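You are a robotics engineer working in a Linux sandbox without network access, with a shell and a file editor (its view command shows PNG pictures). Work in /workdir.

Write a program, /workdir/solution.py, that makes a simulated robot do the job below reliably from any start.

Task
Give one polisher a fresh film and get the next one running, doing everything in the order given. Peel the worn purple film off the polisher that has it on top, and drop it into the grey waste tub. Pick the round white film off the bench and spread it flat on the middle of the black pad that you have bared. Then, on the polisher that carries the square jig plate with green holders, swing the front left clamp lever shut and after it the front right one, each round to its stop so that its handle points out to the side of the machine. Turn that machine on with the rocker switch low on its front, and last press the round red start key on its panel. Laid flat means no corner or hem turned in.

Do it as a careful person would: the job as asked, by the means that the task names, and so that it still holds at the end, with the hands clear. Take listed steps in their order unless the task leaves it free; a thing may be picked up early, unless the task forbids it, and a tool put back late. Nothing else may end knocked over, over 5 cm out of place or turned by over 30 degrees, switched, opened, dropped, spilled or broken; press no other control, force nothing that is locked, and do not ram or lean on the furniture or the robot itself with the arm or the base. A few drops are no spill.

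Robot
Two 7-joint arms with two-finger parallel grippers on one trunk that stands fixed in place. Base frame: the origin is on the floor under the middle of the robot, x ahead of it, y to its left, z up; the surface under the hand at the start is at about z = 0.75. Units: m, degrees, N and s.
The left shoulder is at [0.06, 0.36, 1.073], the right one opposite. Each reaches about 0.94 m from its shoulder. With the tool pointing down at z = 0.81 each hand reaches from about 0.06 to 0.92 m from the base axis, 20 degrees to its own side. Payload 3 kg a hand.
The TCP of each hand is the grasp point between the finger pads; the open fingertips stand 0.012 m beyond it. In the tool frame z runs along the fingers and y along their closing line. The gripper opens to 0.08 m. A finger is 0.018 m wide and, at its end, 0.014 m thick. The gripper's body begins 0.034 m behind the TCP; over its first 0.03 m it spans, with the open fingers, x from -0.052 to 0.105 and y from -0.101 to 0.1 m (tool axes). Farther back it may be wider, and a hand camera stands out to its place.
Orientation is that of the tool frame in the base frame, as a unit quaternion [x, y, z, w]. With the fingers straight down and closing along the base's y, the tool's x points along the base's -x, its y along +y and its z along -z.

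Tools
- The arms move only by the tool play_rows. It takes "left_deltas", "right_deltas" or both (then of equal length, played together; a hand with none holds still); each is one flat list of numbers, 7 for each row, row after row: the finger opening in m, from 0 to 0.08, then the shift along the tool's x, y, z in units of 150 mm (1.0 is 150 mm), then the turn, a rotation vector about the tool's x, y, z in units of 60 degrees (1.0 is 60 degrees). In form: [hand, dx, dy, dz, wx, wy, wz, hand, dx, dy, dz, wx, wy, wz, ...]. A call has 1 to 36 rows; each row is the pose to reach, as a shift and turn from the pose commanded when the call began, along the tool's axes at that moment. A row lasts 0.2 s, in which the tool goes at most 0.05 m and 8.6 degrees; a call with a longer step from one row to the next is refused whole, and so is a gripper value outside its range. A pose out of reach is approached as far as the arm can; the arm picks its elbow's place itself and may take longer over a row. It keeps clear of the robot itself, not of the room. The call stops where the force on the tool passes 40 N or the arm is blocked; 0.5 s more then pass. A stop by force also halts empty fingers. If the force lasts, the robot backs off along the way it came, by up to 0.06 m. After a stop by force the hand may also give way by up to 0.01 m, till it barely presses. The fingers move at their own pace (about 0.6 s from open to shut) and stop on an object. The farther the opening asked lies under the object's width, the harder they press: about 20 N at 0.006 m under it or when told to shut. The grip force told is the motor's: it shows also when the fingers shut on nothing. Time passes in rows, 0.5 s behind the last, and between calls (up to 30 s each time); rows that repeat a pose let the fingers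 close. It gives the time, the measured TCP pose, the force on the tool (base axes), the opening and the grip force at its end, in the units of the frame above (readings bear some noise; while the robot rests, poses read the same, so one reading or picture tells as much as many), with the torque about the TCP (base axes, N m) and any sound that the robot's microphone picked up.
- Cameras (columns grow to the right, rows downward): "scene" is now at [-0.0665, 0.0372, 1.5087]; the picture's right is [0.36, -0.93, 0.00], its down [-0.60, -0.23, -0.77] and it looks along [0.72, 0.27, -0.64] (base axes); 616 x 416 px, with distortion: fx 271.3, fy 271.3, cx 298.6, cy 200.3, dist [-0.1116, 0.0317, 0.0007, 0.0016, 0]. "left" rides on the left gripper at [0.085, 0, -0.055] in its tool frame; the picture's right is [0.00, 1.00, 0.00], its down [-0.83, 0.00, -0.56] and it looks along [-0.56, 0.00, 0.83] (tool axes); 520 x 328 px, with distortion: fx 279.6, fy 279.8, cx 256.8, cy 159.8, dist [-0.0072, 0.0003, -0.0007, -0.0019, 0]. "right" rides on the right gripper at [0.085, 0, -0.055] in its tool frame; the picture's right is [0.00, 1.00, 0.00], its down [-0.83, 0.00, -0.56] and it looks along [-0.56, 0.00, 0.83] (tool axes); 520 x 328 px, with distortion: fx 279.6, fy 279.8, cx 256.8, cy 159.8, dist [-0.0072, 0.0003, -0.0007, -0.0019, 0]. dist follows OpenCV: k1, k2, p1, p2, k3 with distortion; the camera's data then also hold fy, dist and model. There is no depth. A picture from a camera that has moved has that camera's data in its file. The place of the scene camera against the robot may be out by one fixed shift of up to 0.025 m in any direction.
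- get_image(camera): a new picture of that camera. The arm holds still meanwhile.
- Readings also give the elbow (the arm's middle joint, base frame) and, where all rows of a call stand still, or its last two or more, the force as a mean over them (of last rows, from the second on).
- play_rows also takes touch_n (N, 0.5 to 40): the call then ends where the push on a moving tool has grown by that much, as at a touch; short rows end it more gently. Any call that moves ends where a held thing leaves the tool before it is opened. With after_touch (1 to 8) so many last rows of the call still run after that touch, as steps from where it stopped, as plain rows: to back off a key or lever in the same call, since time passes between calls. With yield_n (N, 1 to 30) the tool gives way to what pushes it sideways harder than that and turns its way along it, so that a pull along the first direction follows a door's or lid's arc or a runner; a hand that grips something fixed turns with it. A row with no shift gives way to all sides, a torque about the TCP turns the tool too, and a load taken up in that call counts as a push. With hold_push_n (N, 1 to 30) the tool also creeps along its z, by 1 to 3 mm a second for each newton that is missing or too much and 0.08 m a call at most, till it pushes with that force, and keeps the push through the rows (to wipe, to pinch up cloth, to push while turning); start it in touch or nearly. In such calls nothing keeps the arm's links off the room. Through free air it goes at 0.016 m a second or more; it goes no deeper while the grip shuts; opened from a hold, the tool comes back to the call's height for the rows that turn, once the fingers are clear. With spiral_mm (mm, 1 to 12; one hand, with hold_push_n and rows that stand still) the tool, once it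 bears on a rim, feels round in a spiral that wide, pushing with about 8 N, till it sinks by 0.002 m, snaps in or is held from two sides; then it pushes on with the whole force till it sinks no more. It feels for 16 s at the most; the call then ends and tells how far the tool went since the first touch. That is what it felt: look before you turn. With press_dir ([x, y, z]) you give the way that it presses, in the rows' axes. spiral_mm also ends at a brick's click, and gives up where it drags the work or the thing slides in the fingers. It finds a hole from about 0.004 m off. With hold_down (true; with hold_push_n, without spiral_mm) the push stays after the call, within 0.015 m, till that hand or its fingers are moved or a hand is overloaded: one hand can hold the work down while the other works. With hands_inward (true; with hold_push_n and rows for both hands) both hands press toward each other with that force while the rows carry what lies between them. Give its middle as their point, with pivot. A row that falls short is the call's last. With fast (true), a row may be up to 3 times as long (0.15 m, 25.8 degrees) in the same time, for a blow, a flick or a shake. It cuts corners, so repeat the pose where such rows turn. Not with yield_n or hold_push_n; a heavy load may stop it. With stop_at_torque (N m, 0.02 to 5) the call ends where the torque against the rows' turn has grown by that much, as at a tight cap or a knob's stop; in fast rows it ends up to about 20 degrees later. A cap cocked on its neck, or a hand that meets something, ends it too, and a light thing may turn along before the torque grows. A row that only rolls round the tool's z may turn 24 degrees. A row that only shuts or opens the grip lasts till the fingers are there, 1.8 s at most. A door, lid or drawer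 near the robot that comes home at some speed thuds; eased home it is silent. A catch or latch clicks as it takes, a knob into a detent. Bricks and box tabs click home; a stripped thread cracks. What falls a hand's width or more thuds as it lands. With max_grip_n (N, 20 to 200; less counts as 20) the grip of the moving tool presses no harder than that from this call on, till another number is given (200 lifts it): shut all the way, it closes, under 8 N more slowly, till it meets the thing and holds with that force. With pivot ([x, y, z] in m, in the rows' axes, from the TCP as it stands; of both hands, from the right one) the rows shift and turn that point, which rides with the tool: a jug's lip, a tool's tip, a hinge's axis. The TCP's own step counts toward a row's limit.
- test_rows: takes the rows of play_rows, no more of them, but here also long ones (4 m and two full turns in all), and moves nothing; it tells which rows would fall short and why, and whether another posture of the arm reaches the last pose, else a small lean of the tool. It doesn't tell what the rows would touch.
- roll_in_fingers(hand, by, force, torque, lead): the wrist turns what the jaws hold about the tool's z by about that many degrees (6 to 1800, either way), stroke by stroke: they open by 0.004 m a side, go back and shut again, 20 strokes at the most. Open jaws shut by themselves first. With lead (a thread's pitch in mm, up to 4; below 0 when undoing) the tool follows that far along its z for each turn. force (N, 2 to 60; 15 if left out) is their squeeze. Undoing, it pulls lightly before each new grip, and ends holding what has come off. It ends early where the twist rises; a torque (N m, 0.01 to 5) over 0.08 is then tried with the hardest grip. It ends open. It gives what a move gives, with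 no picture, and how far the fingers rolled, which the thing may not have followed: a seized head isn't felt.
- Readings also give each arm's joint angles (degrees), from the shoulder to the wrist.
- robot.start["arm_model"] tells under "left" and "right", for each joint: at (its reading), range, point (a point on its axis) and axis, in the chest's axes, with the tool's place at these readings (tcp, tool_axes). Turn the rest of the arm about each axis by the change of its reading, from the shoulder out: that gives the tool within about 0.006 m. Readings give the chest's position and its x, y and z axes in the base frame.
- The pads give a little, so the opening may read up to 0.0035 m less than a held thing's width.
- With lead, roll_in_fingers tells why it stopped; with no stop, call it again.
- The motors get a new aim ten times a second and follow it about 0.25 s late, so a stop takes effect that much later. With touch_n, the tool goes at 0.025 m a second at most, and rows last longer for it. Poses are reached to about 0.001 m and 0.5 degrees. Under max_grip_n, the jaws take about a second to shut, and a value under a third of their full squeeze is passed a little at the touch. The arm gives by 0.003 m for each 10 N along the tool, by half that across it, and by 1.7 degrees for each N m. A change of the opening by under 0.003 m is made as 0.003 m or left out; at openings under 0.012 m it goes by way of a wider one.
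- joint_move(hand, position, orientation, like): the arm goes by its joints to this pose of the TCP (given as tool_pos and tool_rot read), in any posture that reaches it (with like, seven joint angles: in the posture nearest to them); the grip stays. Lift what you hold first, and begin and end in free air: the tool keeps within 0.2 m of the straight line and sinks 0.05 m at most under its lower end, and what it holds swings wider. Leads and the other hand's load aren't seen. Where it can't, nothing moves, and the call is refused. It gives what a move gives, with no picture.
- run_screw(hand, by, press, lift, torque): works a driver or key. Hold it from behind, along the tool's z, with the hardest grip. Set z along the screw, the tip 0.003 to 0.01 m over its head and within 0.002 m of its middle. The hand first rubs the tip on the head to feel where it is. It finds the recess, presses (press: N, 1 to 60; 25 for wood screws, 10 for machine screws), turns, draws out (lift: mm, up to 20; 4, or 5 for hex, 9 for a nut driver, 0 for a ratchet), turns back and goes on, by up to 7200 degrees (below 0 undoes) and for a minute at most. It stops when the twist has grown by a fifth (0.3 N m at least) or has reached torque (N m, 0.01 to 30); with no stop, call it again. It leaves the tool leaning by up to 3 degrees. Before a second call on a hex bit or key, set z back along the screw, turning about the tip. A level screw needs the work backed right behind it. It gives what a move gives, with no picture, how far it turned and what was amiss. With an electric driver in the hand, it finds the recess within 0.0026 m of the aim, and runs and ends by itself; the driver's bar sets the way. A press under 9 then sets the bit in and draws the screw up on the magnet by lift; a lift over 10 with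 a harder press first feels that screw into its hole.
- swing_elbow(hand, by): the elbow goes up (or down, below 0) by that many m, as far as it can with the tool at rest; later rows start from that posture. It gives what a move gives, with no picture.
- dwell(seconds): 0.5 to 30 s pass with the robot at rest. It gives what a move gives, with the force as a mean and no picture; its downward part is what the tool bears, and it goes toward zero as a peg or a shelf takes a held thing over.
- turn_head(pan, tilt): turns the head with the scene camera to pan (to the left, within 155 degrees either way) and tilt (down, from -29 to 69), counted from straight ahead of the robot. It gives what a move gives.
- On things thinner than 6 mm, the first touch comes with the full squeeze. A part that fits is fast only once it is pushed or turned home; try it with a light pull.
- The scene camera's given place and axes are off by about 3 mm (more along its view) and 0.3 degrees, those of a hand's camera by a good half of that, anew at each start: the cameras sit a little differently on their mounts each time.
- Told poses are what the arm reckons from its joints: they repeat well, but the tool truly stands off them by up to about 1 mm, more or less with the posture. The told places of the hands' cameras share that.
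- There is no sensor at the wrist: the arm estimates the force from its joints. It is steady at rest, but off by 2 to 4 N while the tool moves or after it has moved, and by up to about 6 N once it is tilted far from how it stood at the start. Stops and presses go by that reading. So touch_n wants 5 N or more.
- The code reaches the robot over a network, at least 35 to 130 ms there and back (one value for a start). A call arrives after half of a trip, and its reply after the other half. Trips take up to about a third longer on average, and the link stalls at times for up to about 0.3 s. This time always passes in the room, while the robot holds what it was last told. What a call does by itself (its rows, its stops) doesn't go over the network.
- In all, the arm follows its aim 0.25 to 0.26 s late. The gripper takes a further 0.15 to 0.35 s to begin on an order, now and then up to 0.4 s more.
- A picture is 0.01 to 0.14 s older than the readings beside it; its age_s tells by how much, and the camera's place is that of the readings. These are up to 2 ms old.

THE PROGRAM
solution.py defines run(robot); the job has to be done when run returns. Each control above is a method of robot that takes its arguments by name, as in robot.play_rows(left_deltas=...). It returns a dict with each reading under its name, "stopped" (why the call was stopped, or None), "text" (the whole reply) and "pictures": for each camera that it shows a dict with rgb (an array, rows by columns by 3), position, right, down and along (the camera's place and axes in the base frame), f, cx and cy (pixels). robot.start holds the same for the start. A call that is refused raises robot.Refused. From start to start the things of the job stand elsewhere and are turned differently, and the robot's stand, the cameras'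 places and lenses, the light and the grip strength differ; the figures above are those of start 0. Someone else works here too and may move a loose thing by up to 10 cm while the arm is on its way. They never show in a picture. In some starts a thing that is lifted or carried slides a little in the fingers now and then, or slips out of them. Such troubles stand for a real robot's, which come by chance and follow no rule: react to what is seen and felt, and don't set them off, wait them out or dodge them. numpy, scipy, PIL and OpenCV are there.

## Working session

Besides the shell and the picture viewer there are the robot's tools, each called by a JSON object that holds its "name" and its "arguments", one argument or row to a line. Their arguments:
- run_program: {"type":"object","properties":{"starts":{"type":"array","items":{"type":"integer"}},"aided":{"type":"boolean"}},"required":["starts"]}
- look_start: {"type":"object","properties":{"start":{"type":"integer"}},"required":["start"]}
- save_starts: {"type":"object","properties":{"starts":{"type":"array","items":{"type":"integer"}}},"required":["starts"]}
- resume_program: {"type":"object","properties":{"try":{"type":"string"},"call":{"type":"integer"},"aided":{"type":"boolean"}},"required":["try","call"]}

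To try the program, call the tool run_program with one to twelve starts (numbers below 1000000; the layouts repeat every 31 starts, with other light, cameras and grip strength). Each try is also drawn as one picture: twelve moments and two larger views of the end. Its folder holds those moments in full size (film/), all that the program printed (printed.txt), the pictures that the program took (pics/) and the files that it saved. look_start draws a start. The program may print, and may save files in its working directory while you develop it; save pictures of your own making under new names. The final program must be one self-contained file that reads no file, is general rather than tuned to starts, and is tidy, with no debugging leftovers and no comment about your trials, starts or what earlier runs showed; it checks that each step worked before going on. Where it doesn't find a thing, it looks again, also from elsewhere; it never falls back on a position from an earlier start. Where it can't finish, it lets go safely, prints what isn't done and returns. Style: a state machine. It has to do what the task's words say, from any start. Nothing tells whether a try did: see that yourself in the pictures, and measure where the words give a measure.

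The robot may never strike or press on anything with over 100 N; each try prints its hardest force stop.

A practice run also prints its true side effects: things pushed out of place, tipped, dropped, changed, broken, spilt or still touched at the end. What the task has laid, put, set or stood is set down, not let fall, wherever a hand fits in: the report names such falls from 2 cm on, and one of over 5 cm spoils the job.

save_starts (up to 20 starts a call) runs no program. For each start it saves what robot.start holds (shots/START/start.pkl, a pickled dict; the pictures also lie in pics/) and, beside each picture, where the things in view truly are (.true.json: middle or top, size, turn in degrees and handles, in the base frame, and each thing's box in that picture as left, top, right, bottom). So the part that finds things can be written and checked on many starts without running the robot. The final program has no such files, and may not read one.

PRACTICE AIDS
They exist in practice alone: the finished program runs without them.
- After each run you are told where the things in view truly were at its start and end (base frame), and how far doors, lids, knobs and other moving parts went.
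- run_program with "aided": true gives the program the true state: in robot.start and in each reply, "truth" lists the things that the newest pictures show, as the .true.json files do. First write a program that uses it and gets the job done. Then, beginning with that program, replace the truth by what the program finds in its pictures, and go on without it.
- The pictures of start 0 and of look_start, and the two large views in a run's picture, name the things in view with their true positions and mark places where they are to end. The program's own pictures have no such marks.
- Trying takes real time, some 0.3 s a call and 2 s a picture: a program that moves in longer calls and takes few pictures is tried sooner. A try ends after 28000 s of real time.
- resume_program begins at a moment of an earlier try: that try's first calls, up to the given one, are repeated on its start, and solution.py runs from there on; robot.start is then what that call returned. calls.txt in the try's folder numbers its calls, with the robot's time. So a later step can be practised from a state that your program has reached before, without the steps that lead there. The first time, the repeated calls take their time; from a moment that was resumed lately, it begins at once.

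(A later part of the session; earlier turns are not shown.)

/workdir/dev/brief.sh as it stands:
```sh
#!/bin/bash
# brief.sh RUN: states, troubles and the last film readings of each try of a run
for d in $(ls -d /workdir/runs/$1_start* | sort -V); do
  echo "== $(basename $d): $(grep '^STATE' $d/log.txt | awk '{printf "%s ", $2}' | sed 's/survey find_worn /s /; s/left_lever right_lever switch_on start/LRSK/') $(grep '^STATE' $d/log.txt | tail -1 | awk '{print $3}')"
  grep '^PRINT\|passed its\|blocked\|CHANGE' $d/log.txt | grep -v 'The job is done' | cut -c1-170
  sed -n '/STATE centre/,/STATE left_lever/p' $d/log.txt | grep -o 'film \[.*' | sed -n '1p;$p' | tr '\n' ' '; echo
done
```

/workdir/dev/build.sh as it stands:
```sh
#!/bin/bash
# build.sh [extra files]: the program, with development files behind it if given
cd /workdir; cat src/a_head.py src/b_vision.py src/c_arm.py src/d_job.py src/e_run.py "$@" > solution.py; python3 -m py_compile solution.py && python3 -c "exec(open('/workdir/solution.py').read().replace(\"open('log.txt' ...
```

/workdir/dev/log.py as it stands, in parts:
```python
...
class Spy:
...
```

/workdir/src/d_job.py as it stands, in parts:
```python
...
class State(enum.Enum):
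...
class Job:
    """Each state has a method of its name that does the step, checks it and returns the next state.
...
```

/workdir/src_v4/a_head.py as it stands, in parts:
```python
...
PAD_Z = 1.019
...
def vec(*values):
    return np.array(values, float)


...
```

{"name": "run_program", "arguments": {
  "starts": [108,260,261,262,263,264],
  "aided": true
}}

```text
start 108: the program ran to its end; ended at 159 s after 96 calls; force stops 0; side effects: none; picture: runs/056_start108/film.png
truly, at the start (base frame, m): polishing film middle [0.762, 0.469, 1.019], its own corners [[0.717, 0.514, 1.019], [0.717, 0.424, 1.019], [0.807, 0.424, 1.019], [0.807, 0.514, 1.019]], 100% lying open; waste water tub middle [0.481, 0.157, 0.8], turned -91.0 degrees; polishing film middle [0.49, 0.45, 0.75], its own corners [[0.445, 0.495, 0.75], [0.445, 0.405, 0.75], [0.535, 0.405, 0.75], [0.535, 0.495, 0.75]], 100% lying open; first polisher pad seat top [0.762, 0.469, 1.019], turned -90.0 degrees; front left clamp lever middle [0.658, 0.064, 1.043], turned to 115.0 degrees (shut 0.0, open 115.0); front right clamp lever middle [0.652, -0.112, 1.043], turned to 115.0 degrees (shut 0.0, open 115.0); mains switch middle [0.589, -0.102, 0.785], turned to -12.0 degrees (shut -12.0, open 12.0); start key middle [0.609, -0.075, 0.87], slid to -0.0 (shut 0.0, open 0.001); front right clamp lever middle [0.647, 0.374, 1.043], turned to 112.0 degrees (shut 0.0, open 115.0); front left clamp lever middle [0.651, 0.551, 1.043], turned to 115.0 degrees (shut 0.0, open 115.0); rubber polishing pad middle [0.762, 0.469, 1.016], turned -90.0 degrees; platen middle [0.762, 0.469, 1.008], turned to -0.0 degrees (shut 0.0, open 360.0); green-holder polishing jig middle [0.761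, -0.023, 1.029], turned -91.0 degrees; platen middle [0.768, -0.02, 1.008], turned to 0.0 degrees (shut 0.0, open 360.0); back right clamp lever middle [0.863, 0.375, 1.043], turned to 115.0 degrees (shut 0.0, open 115.0); start key middle [0.604, 0.411, 0.87], slid to -0.0 (shut 0.0, open 0.001)
truly, at the end (base frame, m): polishing film middle [0.481, 0.164, 0.775], its own corners [[0.422, 0.158, 0.786], [0.489, 0.106, 0.792], [0.539, 0.167, 0.754], [0.474, 0.223, 0.758]], 95% lying open; waste water tub middle [0.481, 0.157, 0.8], turned -91.0 degrees; polishing film middle [0.762, 0.47, 1.019], its own corners [[0.712, 0.508, 1.019], [0.724, 0.419, 1.019], [0.813, 0.432, 1.02], [0.8, 0.521, 1.019]], 100% lying open; first polisher pad seat top [0.762, 0.469, 1.019], turned -90.0 degrees; front left clamp lever middle [0.664, 0.086, 1.043], turned to 0.0 degrees (shut 0.0, open 115.0); front right clamp lever middle [0.669, -0.129, 1.043], turned to 0.0 degrees (shut 0.0, open 115.0); mains switch middle [0.589, -0.102, 0.785], turned to 12.0 degrees (shut -12.0, open 12.0); start key middle [0.609, -0.075, 0.87], slid to -0.0 (shut 0.0, open 0.001); front right clamp lever middle [0.647, 0.374, 1.043], turned to 112.0 degrees (shut 0.0, open 115.0); front left clamp lever middle [0.651, 0.551, 1.043], turned to 115.0 degrees (shut 0.0, open 115.0); rubber polishing pad middle [0.762, 0.469, 1.016], turned -90.0 degrees; platen middle [0.762, 0.469, 1.008], turned to 0.0 degrees (shut 0.0, open 360.0); back right clamp lever middle [0.863, 0.375, 1.043], turned to 115.0 degrees (shut 0.0, open 115.0); back left clamp lever middle [0.861, 0.552, 1.043], turned to 115.0 degrees (shut 0.0, open 115.0); bottle cap middle [0.613, 0.167, 0.902], turned -70.0 degrees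; first fibre polisher middle [0.73, 0.466, 0.912], turned -90.0 degrees
truly, parts that move: front left clamp lever turns from 0 (shut) to 115 (open) degrees: 115 at the start, -0 to 115 on the way, 0 at the end; front right clamp lever turns from 0 (shut) to 115 (open) degrees: 115 at the start, -0 to 115 on the way, 0 at the end; mains switch turns from -12 (shut) to 12 (open) degrees: -12 at the start, -12 to 12 on the way, 12 at the end; start key slides from 0 (shut) to 1 (open) mm: -0 at the start, -0 to 1.2 on the way, -0 at the end; front right clamp lever turns from 0 (shut) to 115 (open) degrees: 112 at the start, 112 to 112 on the way, 112 at the end; front left clamp lever turns from 0 (shut) to 115 (open) degrees: 115 at the start, 115 to 115 on the way, 115 at the end; platen turns from 0 (shut) to 360 (open) degrees: -0 at the start, -0 to -0 on the way, -0 at the end; platen turns from 0 (shut) to 360 (open) degrees: 0 at the start, 0 to 0 on the way, 0 at the end
The job is done.

start 260: the program ran to its end; ended at 167 s after 105 calls; force stops 0; side effects: none; picture: runs/056_start260/film.png
truly, at the start (base frame, m): polishing film middle [0.812, 0.419, 1.019], its own corners [[0.767, 0.464, 1.019], [0.767, 0.374, 1.019], [0.857, 0.374, 1.019], [0.857, 0.464, 1.019]], 100% lying open; waste water tub middle [0.525, 0.062, 0.8], turned -3.0 degrees; polishing film middle [0.54, 0.4, 0.75], its own corners [[0.495, 0.445, 0.75], [0.495, 0.355, 0.75], [0.585, 0.355, 0.75], [0.585, 0.445, 0.75]], 100% lying open; first polisher pad seat top [0.812, 0.419, 1.019], turned -90.0 degrees; front left clamp lever middle [0.708, 0.014, 1.043], turned to 115.0 degrees (shut 0.0, open 115.0); front right clamp lever middle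 [0.702, -0.162, 1.043], turned to 115.0 degrees (shut 0.0, open 115.0); mains switch middle [0.639, -0.152, 0.785], turned to -12.0 degrees (shut -12.0, open 12.0); start key middle [0.659, -0.125, 0.87], slid to -0.0 (shut 0.0, open 0.001); front right clamp lever middle [0.697, 0.324, 1.043], turned to 112.0 degrees (shut 0.0, open 115.0); front left clamp lever middle [0.701, 0.501, 1.043], turned to 115.0 degrees (shut 0.0, open 115.0); rubber polishing pad middle [0.812, 0.419, 1.016], turned -90.0 degrees; platen middle [0.812, 0.419, 1.008], turned to -0.0 degrees (shut 0.0, open 360.0); start key middle [0.654, 0.362, 0.87], slid to -0.0 (shut 0.0, open 0.001); back right clamp lever middle [0.913, 0.326, 1.043], turned to 115.0 degrees (shut 0.0, open 115.0); clear key middle [0.654, 0.384, 0.87], slid to -0.0 (shut 0.0, open 0.001); bottle cap middle [0.663, 0.117, 0.902], turned -70.0 degrees
truly, at the end (base frame, m): polishing film middle [0.525, 0.062, 0.762], its own corners [[0.475, 0.097, 0.754], [0.491, 0.011, 0.757], [0.577, 0.03, 0.754], [0.559, 0.112, 0.775]], 100% lying open; waste water tub middle [0.525, 0.062, 0.8], turned -3.0 degrees; polishing film middle [0.812, 0.419, 1.019], its own corners [[0.763, 0.46, 1.02], [0.771, 0.37, 1.019], [0.861, 0.379, 1.019], [0.852, 0.468, 1.019]], 100% lying open; first polisher pad seat top [0.812, 0.419, 1.019], turned -90.0 degrees; front left clamp lever middle [0.714, 0.036, 1.043], turned to 0.0 degrees (shut 0.0, open 115.0); front right clamp lever middle [0.719, -0.179, 1.043], turned to 0.0 degrees (shut 0.0, open 115.0); mains switch middle [0.639, -0.152, 0.785], turned to 12.0 degrees (shut -12.0, open 12.0); start key middle [0.659, -0.125, 0.87], slid to -0.0 (shut 0.0, open 0.001); front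 right clamp lever middle [0.697, 0.324, 1.043], turned to 112.0 degrees (shut 0.0, open 115.0); front left clamp lever middle [0.701, 0.501, 1.043], turned to 115.0 degrees (shut 0.0, open 115.0); rubber polishing pad middle [0.812, 0.419, 1.016], turned -90.0 degrees; platen middle [0.812, 0.419, 1.008], turned to -0.0 degrees (shut 0.0, open 360.0); start key middle [0.654, 0.362, 0.87], slid to -0.0 (shut 0.0, open 0.001); back right clamp lever middle [0.913, 0.326, 1.043], turned to 115.0 degrees (shut 0.0, open 115.0); back left clamp lever middle [0.91, 0.503, 1.043], turned to 115.0 degrees (shut 0.0, open 115.0); bottle cap middle [0.663, 0.117, 0.902], turned -70.0 degrees
truly, parts that move: front left clamp lever turns from 0 (shut) to 115 (open) degrees: 115 at the start, -0 to 115 on the way, 0 at the end; front right clamp lever turns from 0 (shut) to 115 (open) degrees: 115 at the start, -0 to 115 on the way, 0 at the end; mains switch turns from -12 (shut) to 12 (open) degrees: -12 at the start, -12 to 12 on the way, 12 at the end; start key slides from 0 (shut) to 1 (open) mm: -0 at the start, -0 to 1.2 on the way, -0 at the end; front right clamp lever turns from 0 (shut) to 115 (open) degrees: 112 at the start, 112 to 112 on the way, 112 at the end; front left clamp lever turns from 0 (shut) to 115 (open) degrees: 115 at the start, 115 to 115 on the way, 115 at the end; platen turns from 0 (shut) to 360 (open) degrees: -0 at the start, -6531.6 to -0 on the way, -0 at the end; back right clamp lever turns from 0 (shut) to 115 (open) degrees: 115 at the start, 0 to 115 on the way, 115 at the end
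The job is done.

start 261: the program ran to its end; ended at 187 s after 110 calls; force stops 0; side effects: none; picture: runs/056_start261/film.png
truly, at the start (base frame, m): polishing film middle [0.712, 0.469, 1.019], its own corners [[0.667, 0.514, 1.019], [0.667, 0.424, 1.019], [0.757, 0.424, 1.019], [0.757, 0.514, 1.019]], 100% lying open; waste water tub middle [0.426, 0.297, 0.8], turned 1.0 degrees; polishing film middle [0.44, 0.45, 0.75], its own corners [[0.395, 0.495, 0.75], [0.395, 0.405, 0.75], [0.485, 0.405, 0.75], [0.485, 0.495, 0.75]], 100% lying open; first polisher pad seat top [0.712, 0.469, 1.019], turned -90.0 degrees; front left clamp lever middle [0.608, 0.064, 1.043], turned to 115.0 degrees (shut 0.0, open 115.0); front right clamp lever middle [0.602, -0.112, 1.043], turned to 115.0 degrees (shut 0.0, open 115.0); mains switch middle [0.539, -0.102, 0.785], turned to -12.0 degrees (shut -12.0, open 12.0); start key middle [0.559, -0.075, 0.87], slid to -0.0 (shut 0.0, open 0.001); front right clamp lever middle [0.597, 0.374, 1.043], turned to 112.0 degrees (shut 0.0, open 115.0); green-holder polishing jig middle [0.711, -0.023, 1.029], turned -91.0 degrees; back right clamp lever middle [0.801, -0.131, 1.043], turned to 0.0 degrees (shut 0.0, open 115.0); platen middle [0.718, -0.02, 1.008], turned to 0.0 degrees (shut 0.0, open 360.0); front left clamp lever middle [0.601, 0.551, 1.043], turned to 115.0 degrees (shut 0.0, open 115.0); rubber polishing pad middle [0.712, 0.469, 1.016], turned -90.0 degrees; platen middle [0.712, 0.469, 1.008], turned to -0.0 degrees (shut 0.0, open 360.0); back left clamp lever middle [0.808, 0.084, 1.043], turned to 0.0 degrees (shut 0.0, open 115.0)
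truly, at the end (base frame, m): polishing film middle [0.421, 0.296, 0.765], its own corners [[0.37, 0.326, 0.762], [0.387, 0.248, 0.773], [0.47, 0.26, 0.765], [0.457, 0.345, 0.756]], 96% lying open; waste water tub middle [0.426, 0.297, 0.8], turned 1.0 degrees; polishing film middle [0.711, 0.466, 1.019], its own corners [[0.658, 0.501, 1.019], [0.676, 0.413, 1.019], [0.764, 0.431, 1.019], [0.746, 0.519, 1.019]], 100% lying open; first polisher pad seat top [0.712, 0.469, 1.019], turned -90.0 degrees; front left clamp lever middle [0.614, 0.086, 1.043], turned to 0.0 degrees (shut 0.0, open 115.0); front right clamp lever middle [0.619, -0.129, 1.043], turned to 0.0 degrees (shut 0.0, open 115.0); mains switch middle [0.539, -0.102, 0.785], turned to 12.0 degrees (shut -12.0, open 12.0); start key middle [0.559, -0.075, 0.87], slid to -0.0 (shut 0.0, open 0.001); front right clamp lever middle [0.597, 0.374, 1.043], turned to 112.0 degrees (shut 0.0, open 115.0); front left clamp lever middle [0.601, 0.551, 1.043], turned to 115.0 degrees (shut 0.0, open 115.0); rubber polishing pad middle [0.712, 0.469, 1.016], turned -90.0 degrees; platen middle [0.712, 0.469, 1.008], turned to -0.0 degrees (shut 0.0, open 360.0); start key middle [0.554, 0.411, 0.87], slid to -0.0 (shut 0.0, open 0.001); clear key middle [0.554, 0.434, 0.87], slid to -0.0 (shut 0.0, open 0.001); back right clamp lever middle [0.813, 0.375, 1.043], turned to 115.0 degrees (shut 0.0, open 115.0); mode key middle [0.554, 0.523, 0.87], slid to -0.0 (shut 0.0, open 0.001)
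truly, parts that move: front left clamp lever turns from 0 (shut) to 115 (open) degrees: 115 at the start, -0 to 115 on the way, 0 at the end; front right clamp lever turns from 0 (shut) to 115 (open) degrees: 115 at the start, -0 to 115 on the way, 0 at the end; mains switch turns from -12 (shut) to 12 (open) degrees: -12 at the start, -12 to 12 on the way, 12 at the end; start key slides from 0 (shut) to 1 (open) mm: -0 at the start, -0 to 1.2 on the way, -0 at the end; front right clamp lever turns from 0 (shut) to 115 (open) degrees: 112 at the start, 112 to 112 on the way, 112 at the end; back right clamp lever turns from 0 (shut) to 115 (open) degrees: 0 at the start, 0 to 115 on the way, 115 at the end; platen turns from 0 (shut) to 360 (open) degrees: 0 at the start, 0 to 0 on the way, 0 at the end; front left clamp lever turns from 0 (shut) to 115 (open) degrees: 115 at the start, 115 to 115 on the way, 115 at the end
The job is done.

start 262: the program ran to its end; ended at 184 s after 115 calls; force stops 0; side effects: none; picture: runs/056_start262/film.png
truly, at the start (base frame, m): polishing film middle [0.712, 0.469, 1.019], its own corners [[0.667, 0.514, 1.019], [0.667, 0.424, 1.019], [0.757, 0.424, 1.019], [0.757, 0.514, 1.019]], 100% lying open; waste water tub middle [0.411, 0.208, 0.8], turned -3.0 degrees; polishing film middle [0.44, 0.45, 0.75], its own corners [[0.395, 0.495, 0.75], [0.395, 0.405, 0.75], [0.485, 0.405, 0.75], [0.485, 0.495, 0.75]], 100% lying open; first polisher pad seat top [0.712, 0.469, 1.019], turned -90.0 degrees; front left clamp lever middle [0.608, 0.064, 1.043], turned to 115.0 degrees (shut 0.0, open 115.0); front right clamp lever middle [0.602, -0.112, 1.043], turned to 115.0 degrees (shut 0.0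, open 115.0); mains switch middle [0.539, -0.102, 0.785], turned to -12.0 degrees (shut -12.0, open 12.0); start key middle [0.559, -0.075, 0.87], slid to -0.0 (shut 0.0, open 0.001); front right clamp lever middle [0.597, 0.374, 1.043], turned to 112.0 degrees (shut 0.0, open 115.0); green-holder polishing jig middle [0.711, -0.023, 1.029], turned -91.0 degrees; front left clamp lever middle [0.601, 0.551, 1.043], turned to 115.0 degrees (shut 0.0, open 115.0); back right clamp lever middle [0.801, -0.131, 1.043], turned to 0.0 degrees (shut 0.0, open 115.0); rubber polishing pad middle [0.712, 0.469, 1.016], turned -90.0 degrees; back right clamp lever middle [0.813, 0.375, 1.043], turned to 115.0 degrees (shut 0.0, open 115.0); platen middle [0.712, 0.469, 1.008], turned to -0.0 degrees (shut 0.0, open 360.0); clear key middle [0.559, -0.053, 0.87], slid to -0.0 (shut 0.0, open 0.001)
truly, at the end (base frame, m): polishing film middle [0.409, 0.208, 0.766], its own corners [[0.364, 0.247, 0.754], [0.365, 0.165, 0.761], [0.453, 0.171, 0.754], [0.452, 0.251, 0.767]], 100% lying open; waste water tub middle [0.411, 0.208, 0.8], turned -3.0 degrees; polishing film middle [0.711, 0.471, 1.02], its own corners [[0.662, 0.511, 1.02], [0.671, 0.421, 1.023], [0.76, 0.43, 1.022], [0.751, 0.52, 1.019]], 100% lying open; first polisher pad seat top [0.712, 0.469, 1.019], turned -90.0 degrees; front left clamp lever middle [0.614, 0.086, 1.043], turned to 0.0 degrees (shut 0.0, open 115.0); front right clamp lever middle [0.619, -0.129, 1.043], turned to 0.0 degrees (shut 0.0, open 115.0); mains switch middle [0.539, -0.102, 0.785], turned to 12.0 degrees (shut -12.0, open 12.0); start key middle [0.559, -0.075, 0.87], slid to -0.0 (shut 0.0, open 0.001); front right clamp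 lever middle [0.597, 0.374, 1.043], turned to 112.0 degrees (shut 0.0, open 115.0); front left clamp lever middle [0.601, 0.551, 1.043], turned to 115.0 degrees (shut 0.0, open 115.0); rubber polishing pad middle [0.712, 0.469, 1.016], turned -90.0 degrees; platen middle [0.712, 0.469, 1.008], turned to 0.0 degrees (shut 0.0, open 360.0); start key middle [0.554, 0.411, 0.87], slid to -0.0 (shut 0.0, open 0.001); back right clamp lever middle [0.813, 0.375, 1.043], turned to 115.0 degrees (shut 0.0, open 115.0); back left clamp lever middle [0.811, 0.552, 1.043], turned to 115.0 degrees (shut 0.0, open 115.0); bottle cap middle [0.66, -0.455, 0.902], turned -70.0 degrees
truly, parts that move: front left clamp lever turns from 0 (shut) to 115 (open) degrees: 115 at the start, -0 to 115 on the way, 0 at the end; front right clamp lever turns from 0 (shut) to 115 (open) degrees: 115 at the start, -0 to 115 on the way, 0 at the end; mains switch turns from -12 (shut) to 12 (open) degrees: -12 at the start, -12 to 12 on the way, 12 at the end; start key slides from 0 (shut) to 1 (open) mm: -0 at the start, -0 to 1.2 on the way, -0 at the end; front right clamp lever turns from 0 (shut) to 115 (open) degrees: 112 at the start, 112 to 112 on the way, 112 at the end; front left clamp lever turns from 0 (shut) to 115 (open) degrees: 115 at the start, 115 to 115 on the way, 115 at the end; back right clamp lever turns from 0 (shut) to 115 (open) degrees: 0 at the start, 0 to 0 on the way, 0 at the end; back right clamp lever turns from 0 (shut) to 115 (open) degrees: 115 at the start, 115 to 115 on the way, 115 at the end
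The job is done.

start 263: the program ran to its end; ended at 210 s after 145 calls; force stops 0; side effects: none; picture: runs/056_start263/film.png
truly, at the start (base frame, m): polishing film middle [0.762, 0.469, 1.019], its own corners [[0.717, 0.514, 1.019], [0.717, 0.424, 1.019], [0.807, 0.424, 1.019], [0.807, 0.514, 1.019]], 100% lying open; waste water tub middle [0.481, 0.157, 0.8], turned -91.0 degrees; polishing film middle [0.49, 0.45, 0.75], its own corners [[0.445, 0.495, 0.75], [0.445, 0.405, 0.75], [0.535, 0.405, 0.75], [0.535, 0.495, 0.75]], 100% lying open; first polisher pad seat top [0.762, 0.469, 1.019], turned -90.0 degrees; front left clamp lever middle [0.658, 0.064, 1.043], turned to 115.0 degrees (shut 0.0, open 115.0); front right clamp lever middle [0.652, -0.112, 1.043], turned to 115.0 degrees (shut 0.0, open 115.0); mains switch middle [0.589, -0.102, 0.785], turned to -12.0 degrees (shut -12.0, open 12.0); start key middle [0.609, -0.075, 0.87], slid to -0.0 (shut 0.0, open 0.001); front right clamp lever middle [0.647, 0.374, 1.043], turned to 112.0 degrees (shut 0.0, open 115.0); front left clamp lever middle [0.651, 0.551, 1.043], turned to 115.0 degrees (shut 0.0, open 115.0); rubber polishing pad middle [0.762, 0.469, 1.016], turned -90.0 degrees; platen middle [0.762, 0.469, 1.008], turned to -0.0 degrees (shut 0.0, open 360.0); start key middle [0.604, 0.411, 0.87], slid to -0.0 (shut 0.0, open 0.001); clear key middle [0.604, 0.434, 0.87], slid to -0.0 (shut 0.0, open 0.001); jog key middle [0.604, 0.456, 0.87], slid to -0.0 (shut 0.0, open 0.001); down key middle [0.604, 0.479, 0.87], slid to -0.0 (shut 0.0, open 0.001)
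truly, at the end (base frame, m): polishing film middle [0.483, 0.156, 0.767], its own corners [[0.425, 0.137, 0.755], [0.502, 0.098, 0.76], [0.54, 0.176, 0.769], [0.467, 0.216, 0.765]], 99% lying open; waste water tub middle [0.481, 0.157, 0.8], turned -91.0 degrees; polishing film middle [0.762, 0.468, 1.019], its own corners [[0.72, 0.515, 1.021], [0.715, 0.425, 1.019], [0.805, 0.42, 1.02], [0.809, 0.51, 1.019]], 100% lying open; first polisher pad seat top [0.762, 0.469, 1.019], turned -90.0 degrees; front left clamp lever middle [0.664, 0.086, 1.043], turned to 0.0 degrees (shut 0.0, open 115.0); front right clamp lever middle [0.669, -0.129, 1.043], turned to 0.0 degrees (shut 0.0, open 115.0); mains switch middle [0.589, -0.102, 0.785], turned to 12.0 degrees (shut -12.0, open 12.0); start key middle [0.609, -0.075, 0.87], slid to -0.0 (shut 0.0, open 0.001); front right clamp lever middle [0.647, 0.374, 1.043], turned to 112.0 degrees (shut 0.0, open 115.0); front left clamp lever middle [0.651, 0.551, 1.043], turned to 115.0 degrees (shut 0.0, open 115.0); rubber polishing pad middle [0.762, 0.469, 1.016], turned -90.0 degrees; platen middle [0.762, 0.469, 1.008], turned to -0.0 degrees (shut 0.0, open 360.0); start key middle [0.604, 0.411, 0.87], slid to -0.0 (shut 0.0, open 0.001); clear key middle [0.604, 0.434, 0.87], slid to -0.0 (shut 0.0, open 0.001); jog key middle [0.604, 0.456, 0.87], slid to -0.0 (shut 0.0, open 0.001); down key middle [0.604, 0.479, 0.87], slid to -0.0 (shut 0.0, open 0.001)
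truly, parts that move: front left clamp lever turns from 0 (shut) to 115 (open) degrees: 115 at the start, -0 to 115 on the way, 0 at the end; front right clamp lever turns from 0 (shut) to 115 (open) degrees: 115 at the start, -0 to 115 on the way, 0 at the end; mains switch turns from -12 (shut) to 12 (open) degrees: -12 at the start, -12 to 12 on the way, 12 at the end; start key slides from 0 (shut) to 1 (open) mm: -0 at the start, -0 to 1.2 on the way, -0 at the end; front right clamp lever turns from 0 (shut) to 115 (open) degrees: 112 at the start, 112 to 112 on the way, 112 at the end; front left clamp lever turns from 0 (shut) to 115 (open) degrees: 115 at the start, 115 to 115 on the way, 115 at the end; platen turns from 0 (shut) to 360 (open) degrees: -0 at the start, -6401.1 to -0 on the way, -0 at the end; clear key slides from 0 (shut) to 1 (open) mm: -0 at the start, -0 to -0 on the way, -0 at the end
Could not pick the white film up: the film stayed on the bench.
The job is done.

start 264: the program ran to its end; ended at 169 s after 104 calls; force stops 0; side effects: none; picture: runs/056_start264/film.png
truly, at the start (base frame, m): polishing film middle [0.712, 0.419, 1.019], its own corners [[0.667, 0.464, 1.019], [0.667, 0.374, 1.019], [0.757, 0.374, 1.019], [0.757, 0.464, 1.019]], 100% lying open; waste water tub middle [0.421, 0.194, 0.8], turned 93.0 degrees; polishing film middle [0.44, 0.4, 0.75], its own corners [[0.395, 0.445, 0.75], [0.395, 0.355, 0.75], [0.485, 0.355, 0.75], [0.485, 0.445, 0.75]], 100% lying open; first polisher pad seat top [0.712, 0.419, 1.019], turned -90.0 degrees; front left clamp lever middle [0.608, 0.014, 1.043], turned to 115.0 degrees (shut 0.0, open 115.0); front right clamp lever middle [0.602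, -0.162, 1.043], turned to 115.0 degrees (shut 0.0, open 115.0); mains switch middle [0.539, -0.152, 0.785], turned to -12.0 degrees (shut -12.0, open 12.0); start key middle [0.559, -0.125, 0.87], slid to -0.0 (shut 0.0, open 0.001); front right clamp lever middle [0.597, 0.324, 1.043], turned to 112.0 degrees (shut 0.0, open 115.0); front left clamp lever middle [0.601, 0.501, 1.043], turned to 115.0 degrees (shut 0.0, open 115.0); rubber polishing pad middle [0.712, 0.419, 1.016], turned -90.0 degrees; platen middle [0.712, 0.419, 1.008], turned to -0.0 degrees (shut 0.0, open 360.0); back right clamp lever middle [0.813, 0.326, 1.043], turned to 115.0 degrees (shut 0.0, open 115.0); green-holder polishing jig middle [0.711, -0.072, 1.029], turned -91.0 degrees; platen middle [0.718, -0.069, 1.008], turned to 0.0 degrees (shut 0.0, open 360.0); back left clamp lever middle [0.81, 0.503, 1.043], turned to 115.0 degrees (shut 0.0, open 115.0)
truly, at the end (base frame, m): polishing film middle [0.421, 0.199, 0.773], its own corners [[0.426, 0.259, 0.765], [0.362, 0.21, 0.79], [0.411, 0.145, 0.754], [0.478, 0.187, 0.754]], 97% lying open; waste water tub middle [0.421, 0.194, 0.8], turned 93.0 degrees; polishing film middle [0.711, 0.419, 1.019], its own corners [[0.66, 0.457, 1.019], [0.674, 0.368, 1.019], [0.762, 0.382, 1.02], [0.749, 0.47, 1.019]], 100% lying open; first polisher pad seat top [0.712, 0.419, 1.019], turned -90.0 degrees; front left clamp lever middle [0.614, 0.036, 1.043], turned to 0.0 degrees (shut 0.0, open 115.0); front right clamp lever middle [0.619, -0.179, 1.043], turned to 0.0 degrees (shut 0.0, open 115.0); mains switch middle [0.539, -0.152, 0.785], turned to 12.0 degrees (shut -12.0, open 12.0); start key middle [0.559, -0.125, 0.87],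 slid to -0.0 (shut 0.0, open 0.001); front right clamp lever middle [0.597, 0.324, 1.043], turned to 112.0 degrees (shut 0.0, open 115.0); front left clamp lever middle [0.601, 0.501, 1.043], turned to 115.0 degrees (shut 0.0, open 115.0); rubber polishing pad middle [0.712, 0.419, 1.016], turned -90.0 degrees; platen middle [0.712, 0.419, 1.008], turned to 0.0 degrees (shut 0.0, open 360.0); start key middle [0.554, 0.362, 0.87], slid to -0.0 (shut 0.0, open 0.001); back right clamp lever middle [0.813, 0.326, 1.043], turned to 115.0 degrees (shut 0.0, open 115.0); back left clamp lever middle [0.81, 0.503, 1.043], turned to 115.0 degrees (shut 0.0, open 115.0); bottle cap middle [0.66, -0.505, 0.902], turned -70.0 degrees
truly, parts that move: front left clamp lever turns from 0 (shut) to 115 (open) degrees: 115 at the start, -0 to 115 on the way, 0 at the end; front right clamp lever turns from 0 (shut) to 115 (open) degrees: 115 at the start, -0 to 115 on the way, 0 at the end; mains switch turns from -12 (shut) to 12 (open) degrees: -12 at the start, -12 to 12 on the way, 12 at the end; start key slides from 0 (shut) to 1 (open) mm: -0 at the start, -0 to 1.2 on the way, -0 at the end; front right clamp lever turns from 0 (shut) to 115 (open) degrees: 112 at the start, 112 to 112 on the way, 112 at the end; front left clamp lever turns from 0 (shut) to 115 (open) degrees: 115 at the start, 115 to 115 on the way, 115 at the end; platen turns from 0 (shut) to 360 (open) degrees: -0 at the start, -0 to -0 on the way, -0 at the end; back right clamp lever turns from 0 (shut) to 115 (open) degrees: 115 at the start, 0 to 115 on the way, 115 at the end
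The job is done.
```

```bash
cd /workdir && dev/brief.sh 056; grep -h "FIT TUB" runs/056*/log.txt | awk '{print $(NF>0?0:0)}' | grep -o 'match.*' | awk 'NR%3==2' | tr '\n' ';'; echo; sed -n '/STATE pick/,/STATE lay/p' runs/056_start263/log.txt | grep -v image | sed 's/q \[[^]]*\]  *//; s/ \+/ /g' | cut -c1-170
```

```text
== 056_start108: s peel find_tub dump find_fresh pick lay centre LRSK  t=142
  CHANGE 1.50 [-6089.5]
film [0.762, 0.47, 1.019] top 1.020 c [0, 0, 1, 0] o 1.00 film [0.762, 0.47, 1.019] top 1.020 c [0, 0, 1, 0] o 1.00 
== 056_start260: s peel find_tub dump find_fresh pick lay centre centre LRSK  t=150
  CHANGE 1.49 [-5858.0]
film [0.818, 0.419, 1.019] top 1.020 c [1, 0, 0, 0] o 1.00 film [0.812, 0.419, 1.019] top 1.020 c [1, 0, 0, 0] o 1.00 
== 056_start261: s peel find_tub dump find_fresh pick find_fresh pick lay centre LRSK  t=169
  CHANGE 1.43 [-6246.7]
film [0.711, 0.466, 1.019] top 1.021 c [0, 0, 0, 0] o 1.00 film [0.711, 0.466, 1.019] top 1.021 c [0, 0, 0, 0] o 1.00 
== 056_start262: s peel find_tub dump find_fresh pick lay centre centre LRSK  t=166
  CHANGE 1.42 [-6061.5]
film [0.715, 0.474, 1.02] top 1.024 c [0, 3, 2, -1] o 1.00 film [0.711, 0.471, 1.02] top 1.024 c [0, 3, 2, -1] o 1.00 
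== 056_start263: s peel find_tub dump find_fresh pick find_fresh pick lay centre centre LRSK  t=194
PRINT Could not pick the white film up: the film stayed on the bench.
  CHANGE 1.49 [-5720.5]
film [0.758, 0.463, 1.019] top 1.021 c [2, 0, 0, 0] o 1.00 film [0.762, 0.468, 1.019] top 1.021 c [2, 0, 1, 0] o 1.00 
== 056_start264: s peel find_tub dump find_fresh pick lay centre centre LRSK  t=152
  CHANGE 1.46 [-6067.1]
film [0.707, 0.426, 1.019] top 1.020 c [0, 0, 1, 0] o 1.00 film [0.711, 0.419, 1.019] top 1.020 c [0, 0, 1, 0] o 1.00 
match 0.77 err [ 0.5 -0.1] yaw -0.7;match 0.65 err [ 1.5 -0.9] yaw 0.8;match 0.82 err [-2.2 -0.9] yaw 0.6;match 0.80 err [-0.7 -3.1] yaw -0.2;match 0.79 err [-3.6 -1.6] yaw -0.1;match 0.78 err [1.2 0.9] yaw 0.1;
STATE pick t=40
 29 l n6 [0.4863, 0.4485, 0.9] F [-3.4, 2.2, 1.4] g 0.0799 film [0.49, 0.45, 0.75] top 0.750 c [0, 0, 0, 0] o 1.00
 30 l n7 [0.4861, 0.4476, 0.8001] F [-2.1, 2.1, 1.6] g 0.0799 film [0.49, 0.45, 0.75] top 0.750 c [0, 0, 0, 0] o 1.00
 FIT FILM [0.486 0.4494 0.75 0. ] match 0.97 err [-4. -0.6]
 32 l n2 [0.4868, 0.4491, 0.7834] F [0.6, 0.8, 2.7] g 0.0799 film [0.49, 0.45, 0.75] top 0.750 c [0, 0, 0, 0] o 1.00
 33 swing_elbow -0.22509999999999986 [0.2261, 0.089, 1.149] 
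 34 l n3 [0.4854, 0.4494, 0.7728] F [-1.0, 1.1, -0.5] g 0.0799 film [0.49, 0.45, 0.75] top 0.750 c [0, 0, 0, 0] o 1.00
 35 l n6 [0.4864, 0.4492, 0.7636] F [-2.1, 0.0, 1.8] g 0.0799 film [0.49, 0.45, 0.75] top 0.750 c [0, 0, 0, 0] o 1.00
 37 l n3 [0.4863, 0.4491, 0.7636] F [-2.6, 0.0, 3.2] g 0.0677 film [0.49, 0.444, 0.75] top 0.750 c [0, 0, 0, 0] o 1.00
 39 l n1 [0.4863, 0.4489, 0.7636] F [-2.5, -0.2, 3.3] g 0.0792 film [0.49, 0.447, 0.75] top 0.750 c [0, 0, 0, 0] o 1.00
 40 l n3 [0.4858, 0.4494, 0.7923] F [-2.1, -0.9, 0.5] g 0.0796 film [0.49, 0.447, 0.75] top 0.750 c [0, 0, 0, 0] o 1.00
 FIT FILM [0.4866 0.4466 0.75 0. ] match 0.97 err [-3.4 -0.4]
 42 l n2 [0.4863, 0.4469, 0.7829] F [-3.8, -0.9, 0.9] g 0.0796 film [0.49, 0.447, 0.75] top 0.750 c [0, 0, 0, 0] o 1.00
 43 swing_elbow -0.029199999999999893 [0.22, 0.082, 1.133] 
 44 l n2 [0.4867, 0.4466, 0.7736] F [-3.3, 0.3, -1.0] g 0.0796 film [0.49, 0.447, 0.75] top 0.750 c [0, 0, 0, 0] o 1.00
 45 l n6 [0.4876, 0.4468, 0.7637] F [-3.4, -1.5, 5.8] g 0.0796 film [0.49, 0.447, 0.75] top 0.750 c [0, 0, 0, 0] o 1.00
 47 l n3 [0.4874, 0.4469, 0.7638] F [-0.8, -1.8, 5.5] g 0.0677 film [0.49, 0.442, 0.751] top 0.754 c [-1, -1, -1, -1] o 1.00
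 49 l n1 [0.4875, 0.4469, 0.7639] F [-1.4, -1.7, 0.9] g 0.0796 film [0.49, 0.448, 0.75] top 0.750 c [0, 0, 0, 0] o 1.00
 50 l n3 [0.4871, 0.4469, 0.7915] F [-1.2, 0.9, 0.8] g 0.0796 film [0.49, 0.447, 0.75] top 0.750 c [0, 0, 0, 0] o 1.00
 FIT FILM [0.487 0.4474 0.75 0. ] match 0.97 err [-3. 0.4]
 52 l n2 [0.487, 0.4466, 0.7833] F [-1.4, 0.7, 1.2] g 0.0796 film [0.49, 0.447, 0.75] top 0.750 c [0, 0, 0, 0] o 1.00
 53 l n3 [0.4867, 0.4482, 0.7732] F [-0.1, 0.5, 1.2] g 0.0796 film [0.49, 0.447, 0.75] top 0.750 c [0, 0, 0, 0] o 1.00
 54 l n6 [0.4875, 0.4467, 0.7637] F [-1.8, -0.4, 5.8] g 0.0796 film [0.49, 0.448, 0.75] top 0.750 c [0, 0, 0, 0] o 1.00
 56 l n3 [0.4877, 0.4474, 0.7636] F [-1.5, 0.2, 5.3] g 0.0673 film [0.491, 0.444, 0.752] top 0.757 c [-2, -2, -2, -2] o 1.00
 58 l n3 [0.4881, 0.447, 0.7636] F [-3.1, 1.7, 4.3] g 0.0544 film [0.491, 0.437, 0.75] top 0.750 c [0, 0, 0, 0] o 1.00
 59 l n1 [0.4874, 0.4469, 0.7647] F [-2.3, 2.1, -1.8] g 0.0442 film [0.49, 0.433, 0.75] top 0.750 c [0, 0, 0, 0] o 1.00
 60 l n1 [0.4875, 0.447, 0.7679] F [-2.2, 1.8, -1.4] g 0.0303 film [0.49, 0.433, 0.75] top 0.750 c [0, 0, 0, 0] o 1.00
 61 l n3 [0.4872, 0.4471, 0.79] F [-2.2, 0.9, -0.3] g 0.0303 film [0.49, 0.433, 0.75] top 0.750 c [0, 0, 0, 0] o 1.00
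 FIT FILM [0.4869 0.4329 0.75 0. ] match 0.79 err [-3.1 -0.1]
 63 l n1 [0.4872, 0.447, 0.7899] F [-2.9, 0.9, -0.1] g 0.0575 film [0.49, 0.433, 0.75] top 0.750 c [0, 0, 0, 0] o 1.00
 64 l n1 [0.4872, 0.447, 0.7899] F [-2.9, 0.8, -0.1] g 0.0799 film [0.49, 0.433, 0.75] top 0.750 c [0, 0, 0, 0] o 1.00
PRINT Could not pick the white film up: the film stayed on the bench.
STATE find_fresh t=79
 65 swing_elbow 0.2648999999999999 [0.2389, 0.351, 1.3461] 
 66 l n5 [0.5214, 0.4477, 0.9295] F [-1.5, -0.7, 0.4] g 0.0799 film [0.49, 0.433, 0.75] top 0.750 c [0, 0, 0, 0] o 1.00
 67 l n6 [0.5211, 0.3864, 1.0807] F [-2.1, -0.3, -0.7] g 0.0799 film [0.49, 0.433, 0.75] top 0.750 c [0, 0, 0, 0] o 1.00
 FIT FILM [0.4859 0.431 0.75 0. ] match 0.90 err [-4.1 -2. ]
STATE pick t=85
 69 l n6 [0.486, 0.4309, 0.8998] F [-0.8, 0.4, 2.0] g 0.0799 film [0.49, 0.433, 0.75] top 0.750 c [0, 0, 0, 0] o 1.00
 70 l n6 [0.4861, 0.4313, 0.8002] F [-1.7, 1.6, -0.5] g 0.0799 film [0.49, 0.433, 0.75] top 0.750 c [0, 0, 0, 0] o 1.00
 FIT FILM [0.4857 0.4323 0.75 0. ] match 0.97 err [-4.3 -0.7]
 72 l n2 [0.4854, 0.4329, 0.7829] F [-1.1, 0.1, 1.6] g 0.0799 film [0.49, 0.433, 0.75] top 0.750 c [0, 0, 0, 0] o 1.00
 73 swing_elbow -0.22289999999999988 [0.208, 0.0749, 1.1341] 
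 74 l n3 [0.4853, 0.4325, 0.7726] F [-1.8, -1.2, -0.8] g 0.0799 film [0.49, 0.433, 0.75] top 0.750 c [0, 0, 0, 0] o 1.00
 75 l n6 [0.4859, 0.4332, 0.7636] F [-3.2, -1.5, 3.9] g 0.0799 film [0.491, 0.433, 0.75] top 0.750 c [0, 0, 0, 0] o 1.00
 77 l n3 [0.486, 0.4326, 0.7639] F [-1.4, 0.3, 4.1] g 0.0663 film [0.491, 0.434, 0.754] top 0.769 c [-4, -4, 8, -4] o 0.96
 79 l n3 [0.486, 0.4329, 0.7639] F [-1.6, -1.1, 5.2] g 0.0551 film [0.491, 0.435, 0.755] top 0.774 c [-5, -5, 10, -5] o 0.85
 80 l n1 [0.4862, 0.4329, 0.7649] F [-1.4, -0.1, 0.8] g 0.0445 film [0.492, 0.43, 0.758] top 0.785 c [-8, -8, 1, -8] o 0.87
 81 l n1 [0.486, 0.4326, 0.7682] F [-1.1, 0.0, 0.1] g 0.0296 film [0.492, 0.43, 0.763] top 0.798 c [-1, -10, 0, -13] o 0.72
 82 l n3 [0.4854, 0.4326, 0.7903] F [-1.3, -0.7, -0.3] g 0.0296 film [0.491, 0.431, 0.78] top 0.820 c [7, -4, -29, -15] o 0.62
 FIT FILM [0.5217 0.3981 0.75 0. ] match 0.18 err [ 30.7 -32.9]
STATE lay t=103
```

```bash
cd /workdir && cat > dev/x21.py <<'EOF'

def run(robot):
    spy = Spy(robot); job = Job(spy); job.left.grip = 0.008; job.holding = True
    job.first = vec(0.755, 0.467, 0, 0); job.second = vec(0.761, -0.023, 0, 0); job.tub = vec(0.482, 0.156, 0.85, 89.27); job.seat = vec(0.762, 0.469, PAD_Z)
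    job.run(State.DUMP)
EOF
dev/build.sh dev/log.py dev/x21.py
```

```text
built
```

{"name": "resume_program", "arguments": {
  "try": "051_start108",
  "call": 18,
  "aided": true
}}

```text
start 108: the program ran to its end; ended at 168 s after 85 calls; force stops 0; side effects: none; picture: runs/057_start108/film.png
truly, at the start (base frame, m): polishing film middle [0.762, 0.469, 1.019], its own corners [[0.717, 0.514, 1.019], [0.717, 0.424, 1.019], [0.807, 0.424, 1.019], [0.807, 0.514, 1.019]], 100% lying open; waste water tub middle [0.481, 0.157, 0.8], turned -91.0 degrees; polishing film middle [0.49, 0.45, 0.75], its own corners [[0.445, 0.495, 0.75], [0.445, 0.405, 0.75], [0.535, 0.405, 0.75], [0.535, 0.495, 0.75]], 100% lying open; first polisher pad seat top [0.762, 0.469, 1.019], turned -90.0 degrees; front left clamp lever middle [0.658, 0.064, 1.043], turned to 115.0 degrees (shut 0.0, open 115.0); front right clamp lever middle [0.652, -0.112, 1.043], turned to 115.0 degrees (shut 0.0, open 115.0); mains switch middle [0.589, -0.102, 0.785], turned to -12.0 degrees (shut -12.0, open 12.0); start key middle [0.609, -0.075, 0.87], slid to -0.0 (shut 0.0, open 0.001); front right clamp lever middle [0.647, 0.374, 1.043], turned to 112.0 degrees (shut 0.0, open 115.0); front left clamp lever middle [0.651, 0.551, 1.043], turned to 115.0 degrees (shut 0.0, open 115.0); rubber polishing pad middle [0.762, 0.469, 1.016], turned -90.0 degrees; platen middle [0.762, 0.469, 1.008], turned to -0.0 degrees (shut 0.0, open 360.0); green-holder polishing jig middle [0.761, -0.023, 1.029], turned -91.0 degrees; platen middle [0.768, -0.02, 1.008], turned to 0.0 degrees (shut 0.0, open 360.0); back right clamp lever middle [0.863, 0.375, 1.043], turned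 to 115.0 degrees (shut 0.0, open 115.0); start key middle [0.604, 0.411, 0.87], slid to -0.0 (shut 0.0, open 0.001)
truly, at the end (base frame, m): polishing film middle [0.488, 0.057, 0.773], its own corners [[0.47, 0.114, 0.777], [0.429, 0.045, 0.78], [0.499, 0.0, 0.754], [0.543, 0.071, 0.755]], 93% lying open; waste water tub middle [0.486, 0.066, 0.8], turned -83.0 degrees; polishing film middle [0.761, 0.471, 1.019], its own corners [[0.711, 0.51, 1.019], [0.722, 0.421, 1.019], [0.811, 0.432, 1.02], [0.8, 0.521, 1.019]], 100% lying open; first polisher pad seat top [0.762, 0.469, 1.019], turned -90.0 degrees; front left clamp lever middle [0.664, 0.086, 1.043], turned to 0.0 degrees (shut 0.0, open 115.0); front right clamp lever middle [0.669, -0.129, 1.043], turned to 0.0 degrees (shut 0.0, open 115.0); mains switch middle [0.589, -0.102, 0.785], turned to 12.0 degrees (shut -12.0, open 12.0); start key middle [0.609, -0.075, 0.87], slid to -0.0 (shut 0.0, open 0.001); front right clamp lever middle [0.647, 0.374, 1.043], turned to 112.0 degrees (shut 0.0, open 115.0); front left clamp lever middle [0.651, 0.551, 1.043], turned to 115.0 degrees (shut 0.0, open 115.0); rubber polishing pad middle [0.762, 0.469, 1.016], turned -90.0 degrees; platen middle [0.762, 0.469, 1.008], turned to 0.0 degrees (shut 0.0, open 360.0); back right clamp lever middle [0.863, 0.375, 1.043], turned to 115.0 degrees (shut 0.0, open 115.0); back left clamp lever middle [0.861, 0.552, 1.043], turned to 115.0 degrees (shut 0.0, open 115.0); bottle cap middle [0.613, 0.167, 0.902], turned -70.0 degrees; first fibre polisher middle [0.73, 0.466, 0.912], turned -90.0 degrees
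truly, parts that move: front left clamp lever turns from 0 (shut) to 115 (open) degrees: 115 at the start, -0 to 115 on the way, 0 at the end; front right clamp lever turns from 0 (shut) to 115 (open) degrees: 115 at the start, -0 to 115 on the way, 0 at the end; mains switch turns from -12 (shut) to 12 (open) degrees: -12 at the start, -12 to 12 on the way, 12 at the end; start key slides from 0 (shut) to 1 (open) mm: -0 at the start, -0 to 1.2 on the way, -0 at the end; front right clamp lever turns from 0 (shut) to 115 (open) degrees: 112 at the start, 112 to 112 on the way, 112 at the end; front left clamp lever turns from 0 (shut) to 115 (open) degrees: 115 at the start, 115 to 115 on the way, 115 at the end; platen turns from 0 (shut) to 360 (open) degrees: -0 at the start, -0 to -0 on the way, -0 at the end; platen turns from 0 (shut) to 360 (open) degrees: 0 at the start, 0 to 0 on the way, 0 at the end
The job is done.
```

```bash
cd /workdir && dev/brief.sh 057; sed -n '1,/STATE find_fresh/p' runs/057_start108/log.txt | grep -v image | sed 's/q \[[^]]*\]  *//; s/ \+/ /g' | cut -c1-170
```

```text
== 057_start108: dump find_tub dump find_fresh pick lay centre LRSK  t=151
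  CHANGE 1.54 [-6061.5]
film [0.761, 0.471, 1.019] top 1.021 c [0, 0, 1, 0] o 1.00 film [0.761, 0.471, 1.019] top 1.021 c [0, 0, 1, 0] o 1.00 
STATE dump t=28
 1 l n2 [0.4821, 0.1553, 1.0098] F [-1.2, -0.2, -0.1] g 0.0076 film [0.481, 0.153, 1.0] top 1.025 c [-14, -20, -16, -13] o 0.43
 2 l n7 [0.4823, 0.1556, 0.8805] F [0.0, -1.6, 0.5] g 0.0078 film [0.481, 0.15, 0.872] top 0.896 c [-11, -20, -21, -13] o 0.36
 FIT TUB [ 0.5496 0.2445 0.85 98.448 ] match 0.41 err [ 63.6 175.5] yaw 1.4
 4 l n5 [0.4814, 0.1573, 1.0099] F [0.0, -2.0, 0.0] g 0.0076 film [0.482, 0.153, 1.0] top 1.026 c [-10, -18, -19, -24] o 0.32
STATE find_tub t=33
 5 l n7 [0.5274, 0.2862, 1.1198] F [-0.3, -0.8, 0.7] g 0.0076 film [0.522, 0.282, 1.111] top 1.155 c [7, -3, -34, -34] o 0.27
 FIT TUB [ 0.4866 0.0654 0.85 97.2551] match 0.87 err [ 0.6 -0.6] yaw 0.3
STATE dump t=35
 7 l n8 [0.4861, 0.0655, 1.0086] F [-0.1, 1.0, 0.2] g 0.0076 film [0.482, 0.063, 0.998] top 1.025 c [-11, -17, -19, -21] o 0.30
 8 l n7 [0.4866, 0.0659, 0.88] F [-0.3, 0.1, 0.9] g 0.0076 film [0.483, 0.064, 0.87] top 0.896 c [-11, -18, -20, -22] o 0.30
 FIT TUB [ 0.4852 0.065 0.85 97.6126] match 0.77 err [-0.8 -1. ] yaw 0.6
 10 l n2 [0.4868, 0.0652, 0.86] F [-1.3, 0.1, 0.0] g 0.0076 film [0.483, 0.063, 0.85] top 0.876 c [-11, -17, -20, -22] o 0.32
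 11 l n1 [0.4867, 0.0656, 0.8602] F [-0.9, -0.1, -0.2] g 0.0573 film [0.488, 0.057, 0.773] top 0.801 c [4, 7, -19, -18] o 0.93
 12 l n1 [0.4867, 0.0656, 0.8602] F [-0.9, 0.0, -0.2] g 0.08 film [0.488, 0.057, 0.773] top 0.801 c [4, 7, -19, -18] o 0.93
 13 l n5 [0.4864, 0.065, 1.0101] F [-0.7, 0.9, 0.5] g 0.08 film [0.488, 0.057, 0.773] top 0.801 c [4, 7, -19, -18] o 0.93
 14 l n7 [0.5268, 0.1953, 1.1202] F [-0.3, 2.9, 0.8] g 0.08 film [0.488, 0.057, 0.773] top 0.801 c [4, 7, -19, -18] o 0.93
 FIT TUB [ 0.4866 0.0647 0.85 97.2898] match 0.98 err [ 0.6 -1.3] yaw 0.3
STATE find_fresh t=49
```

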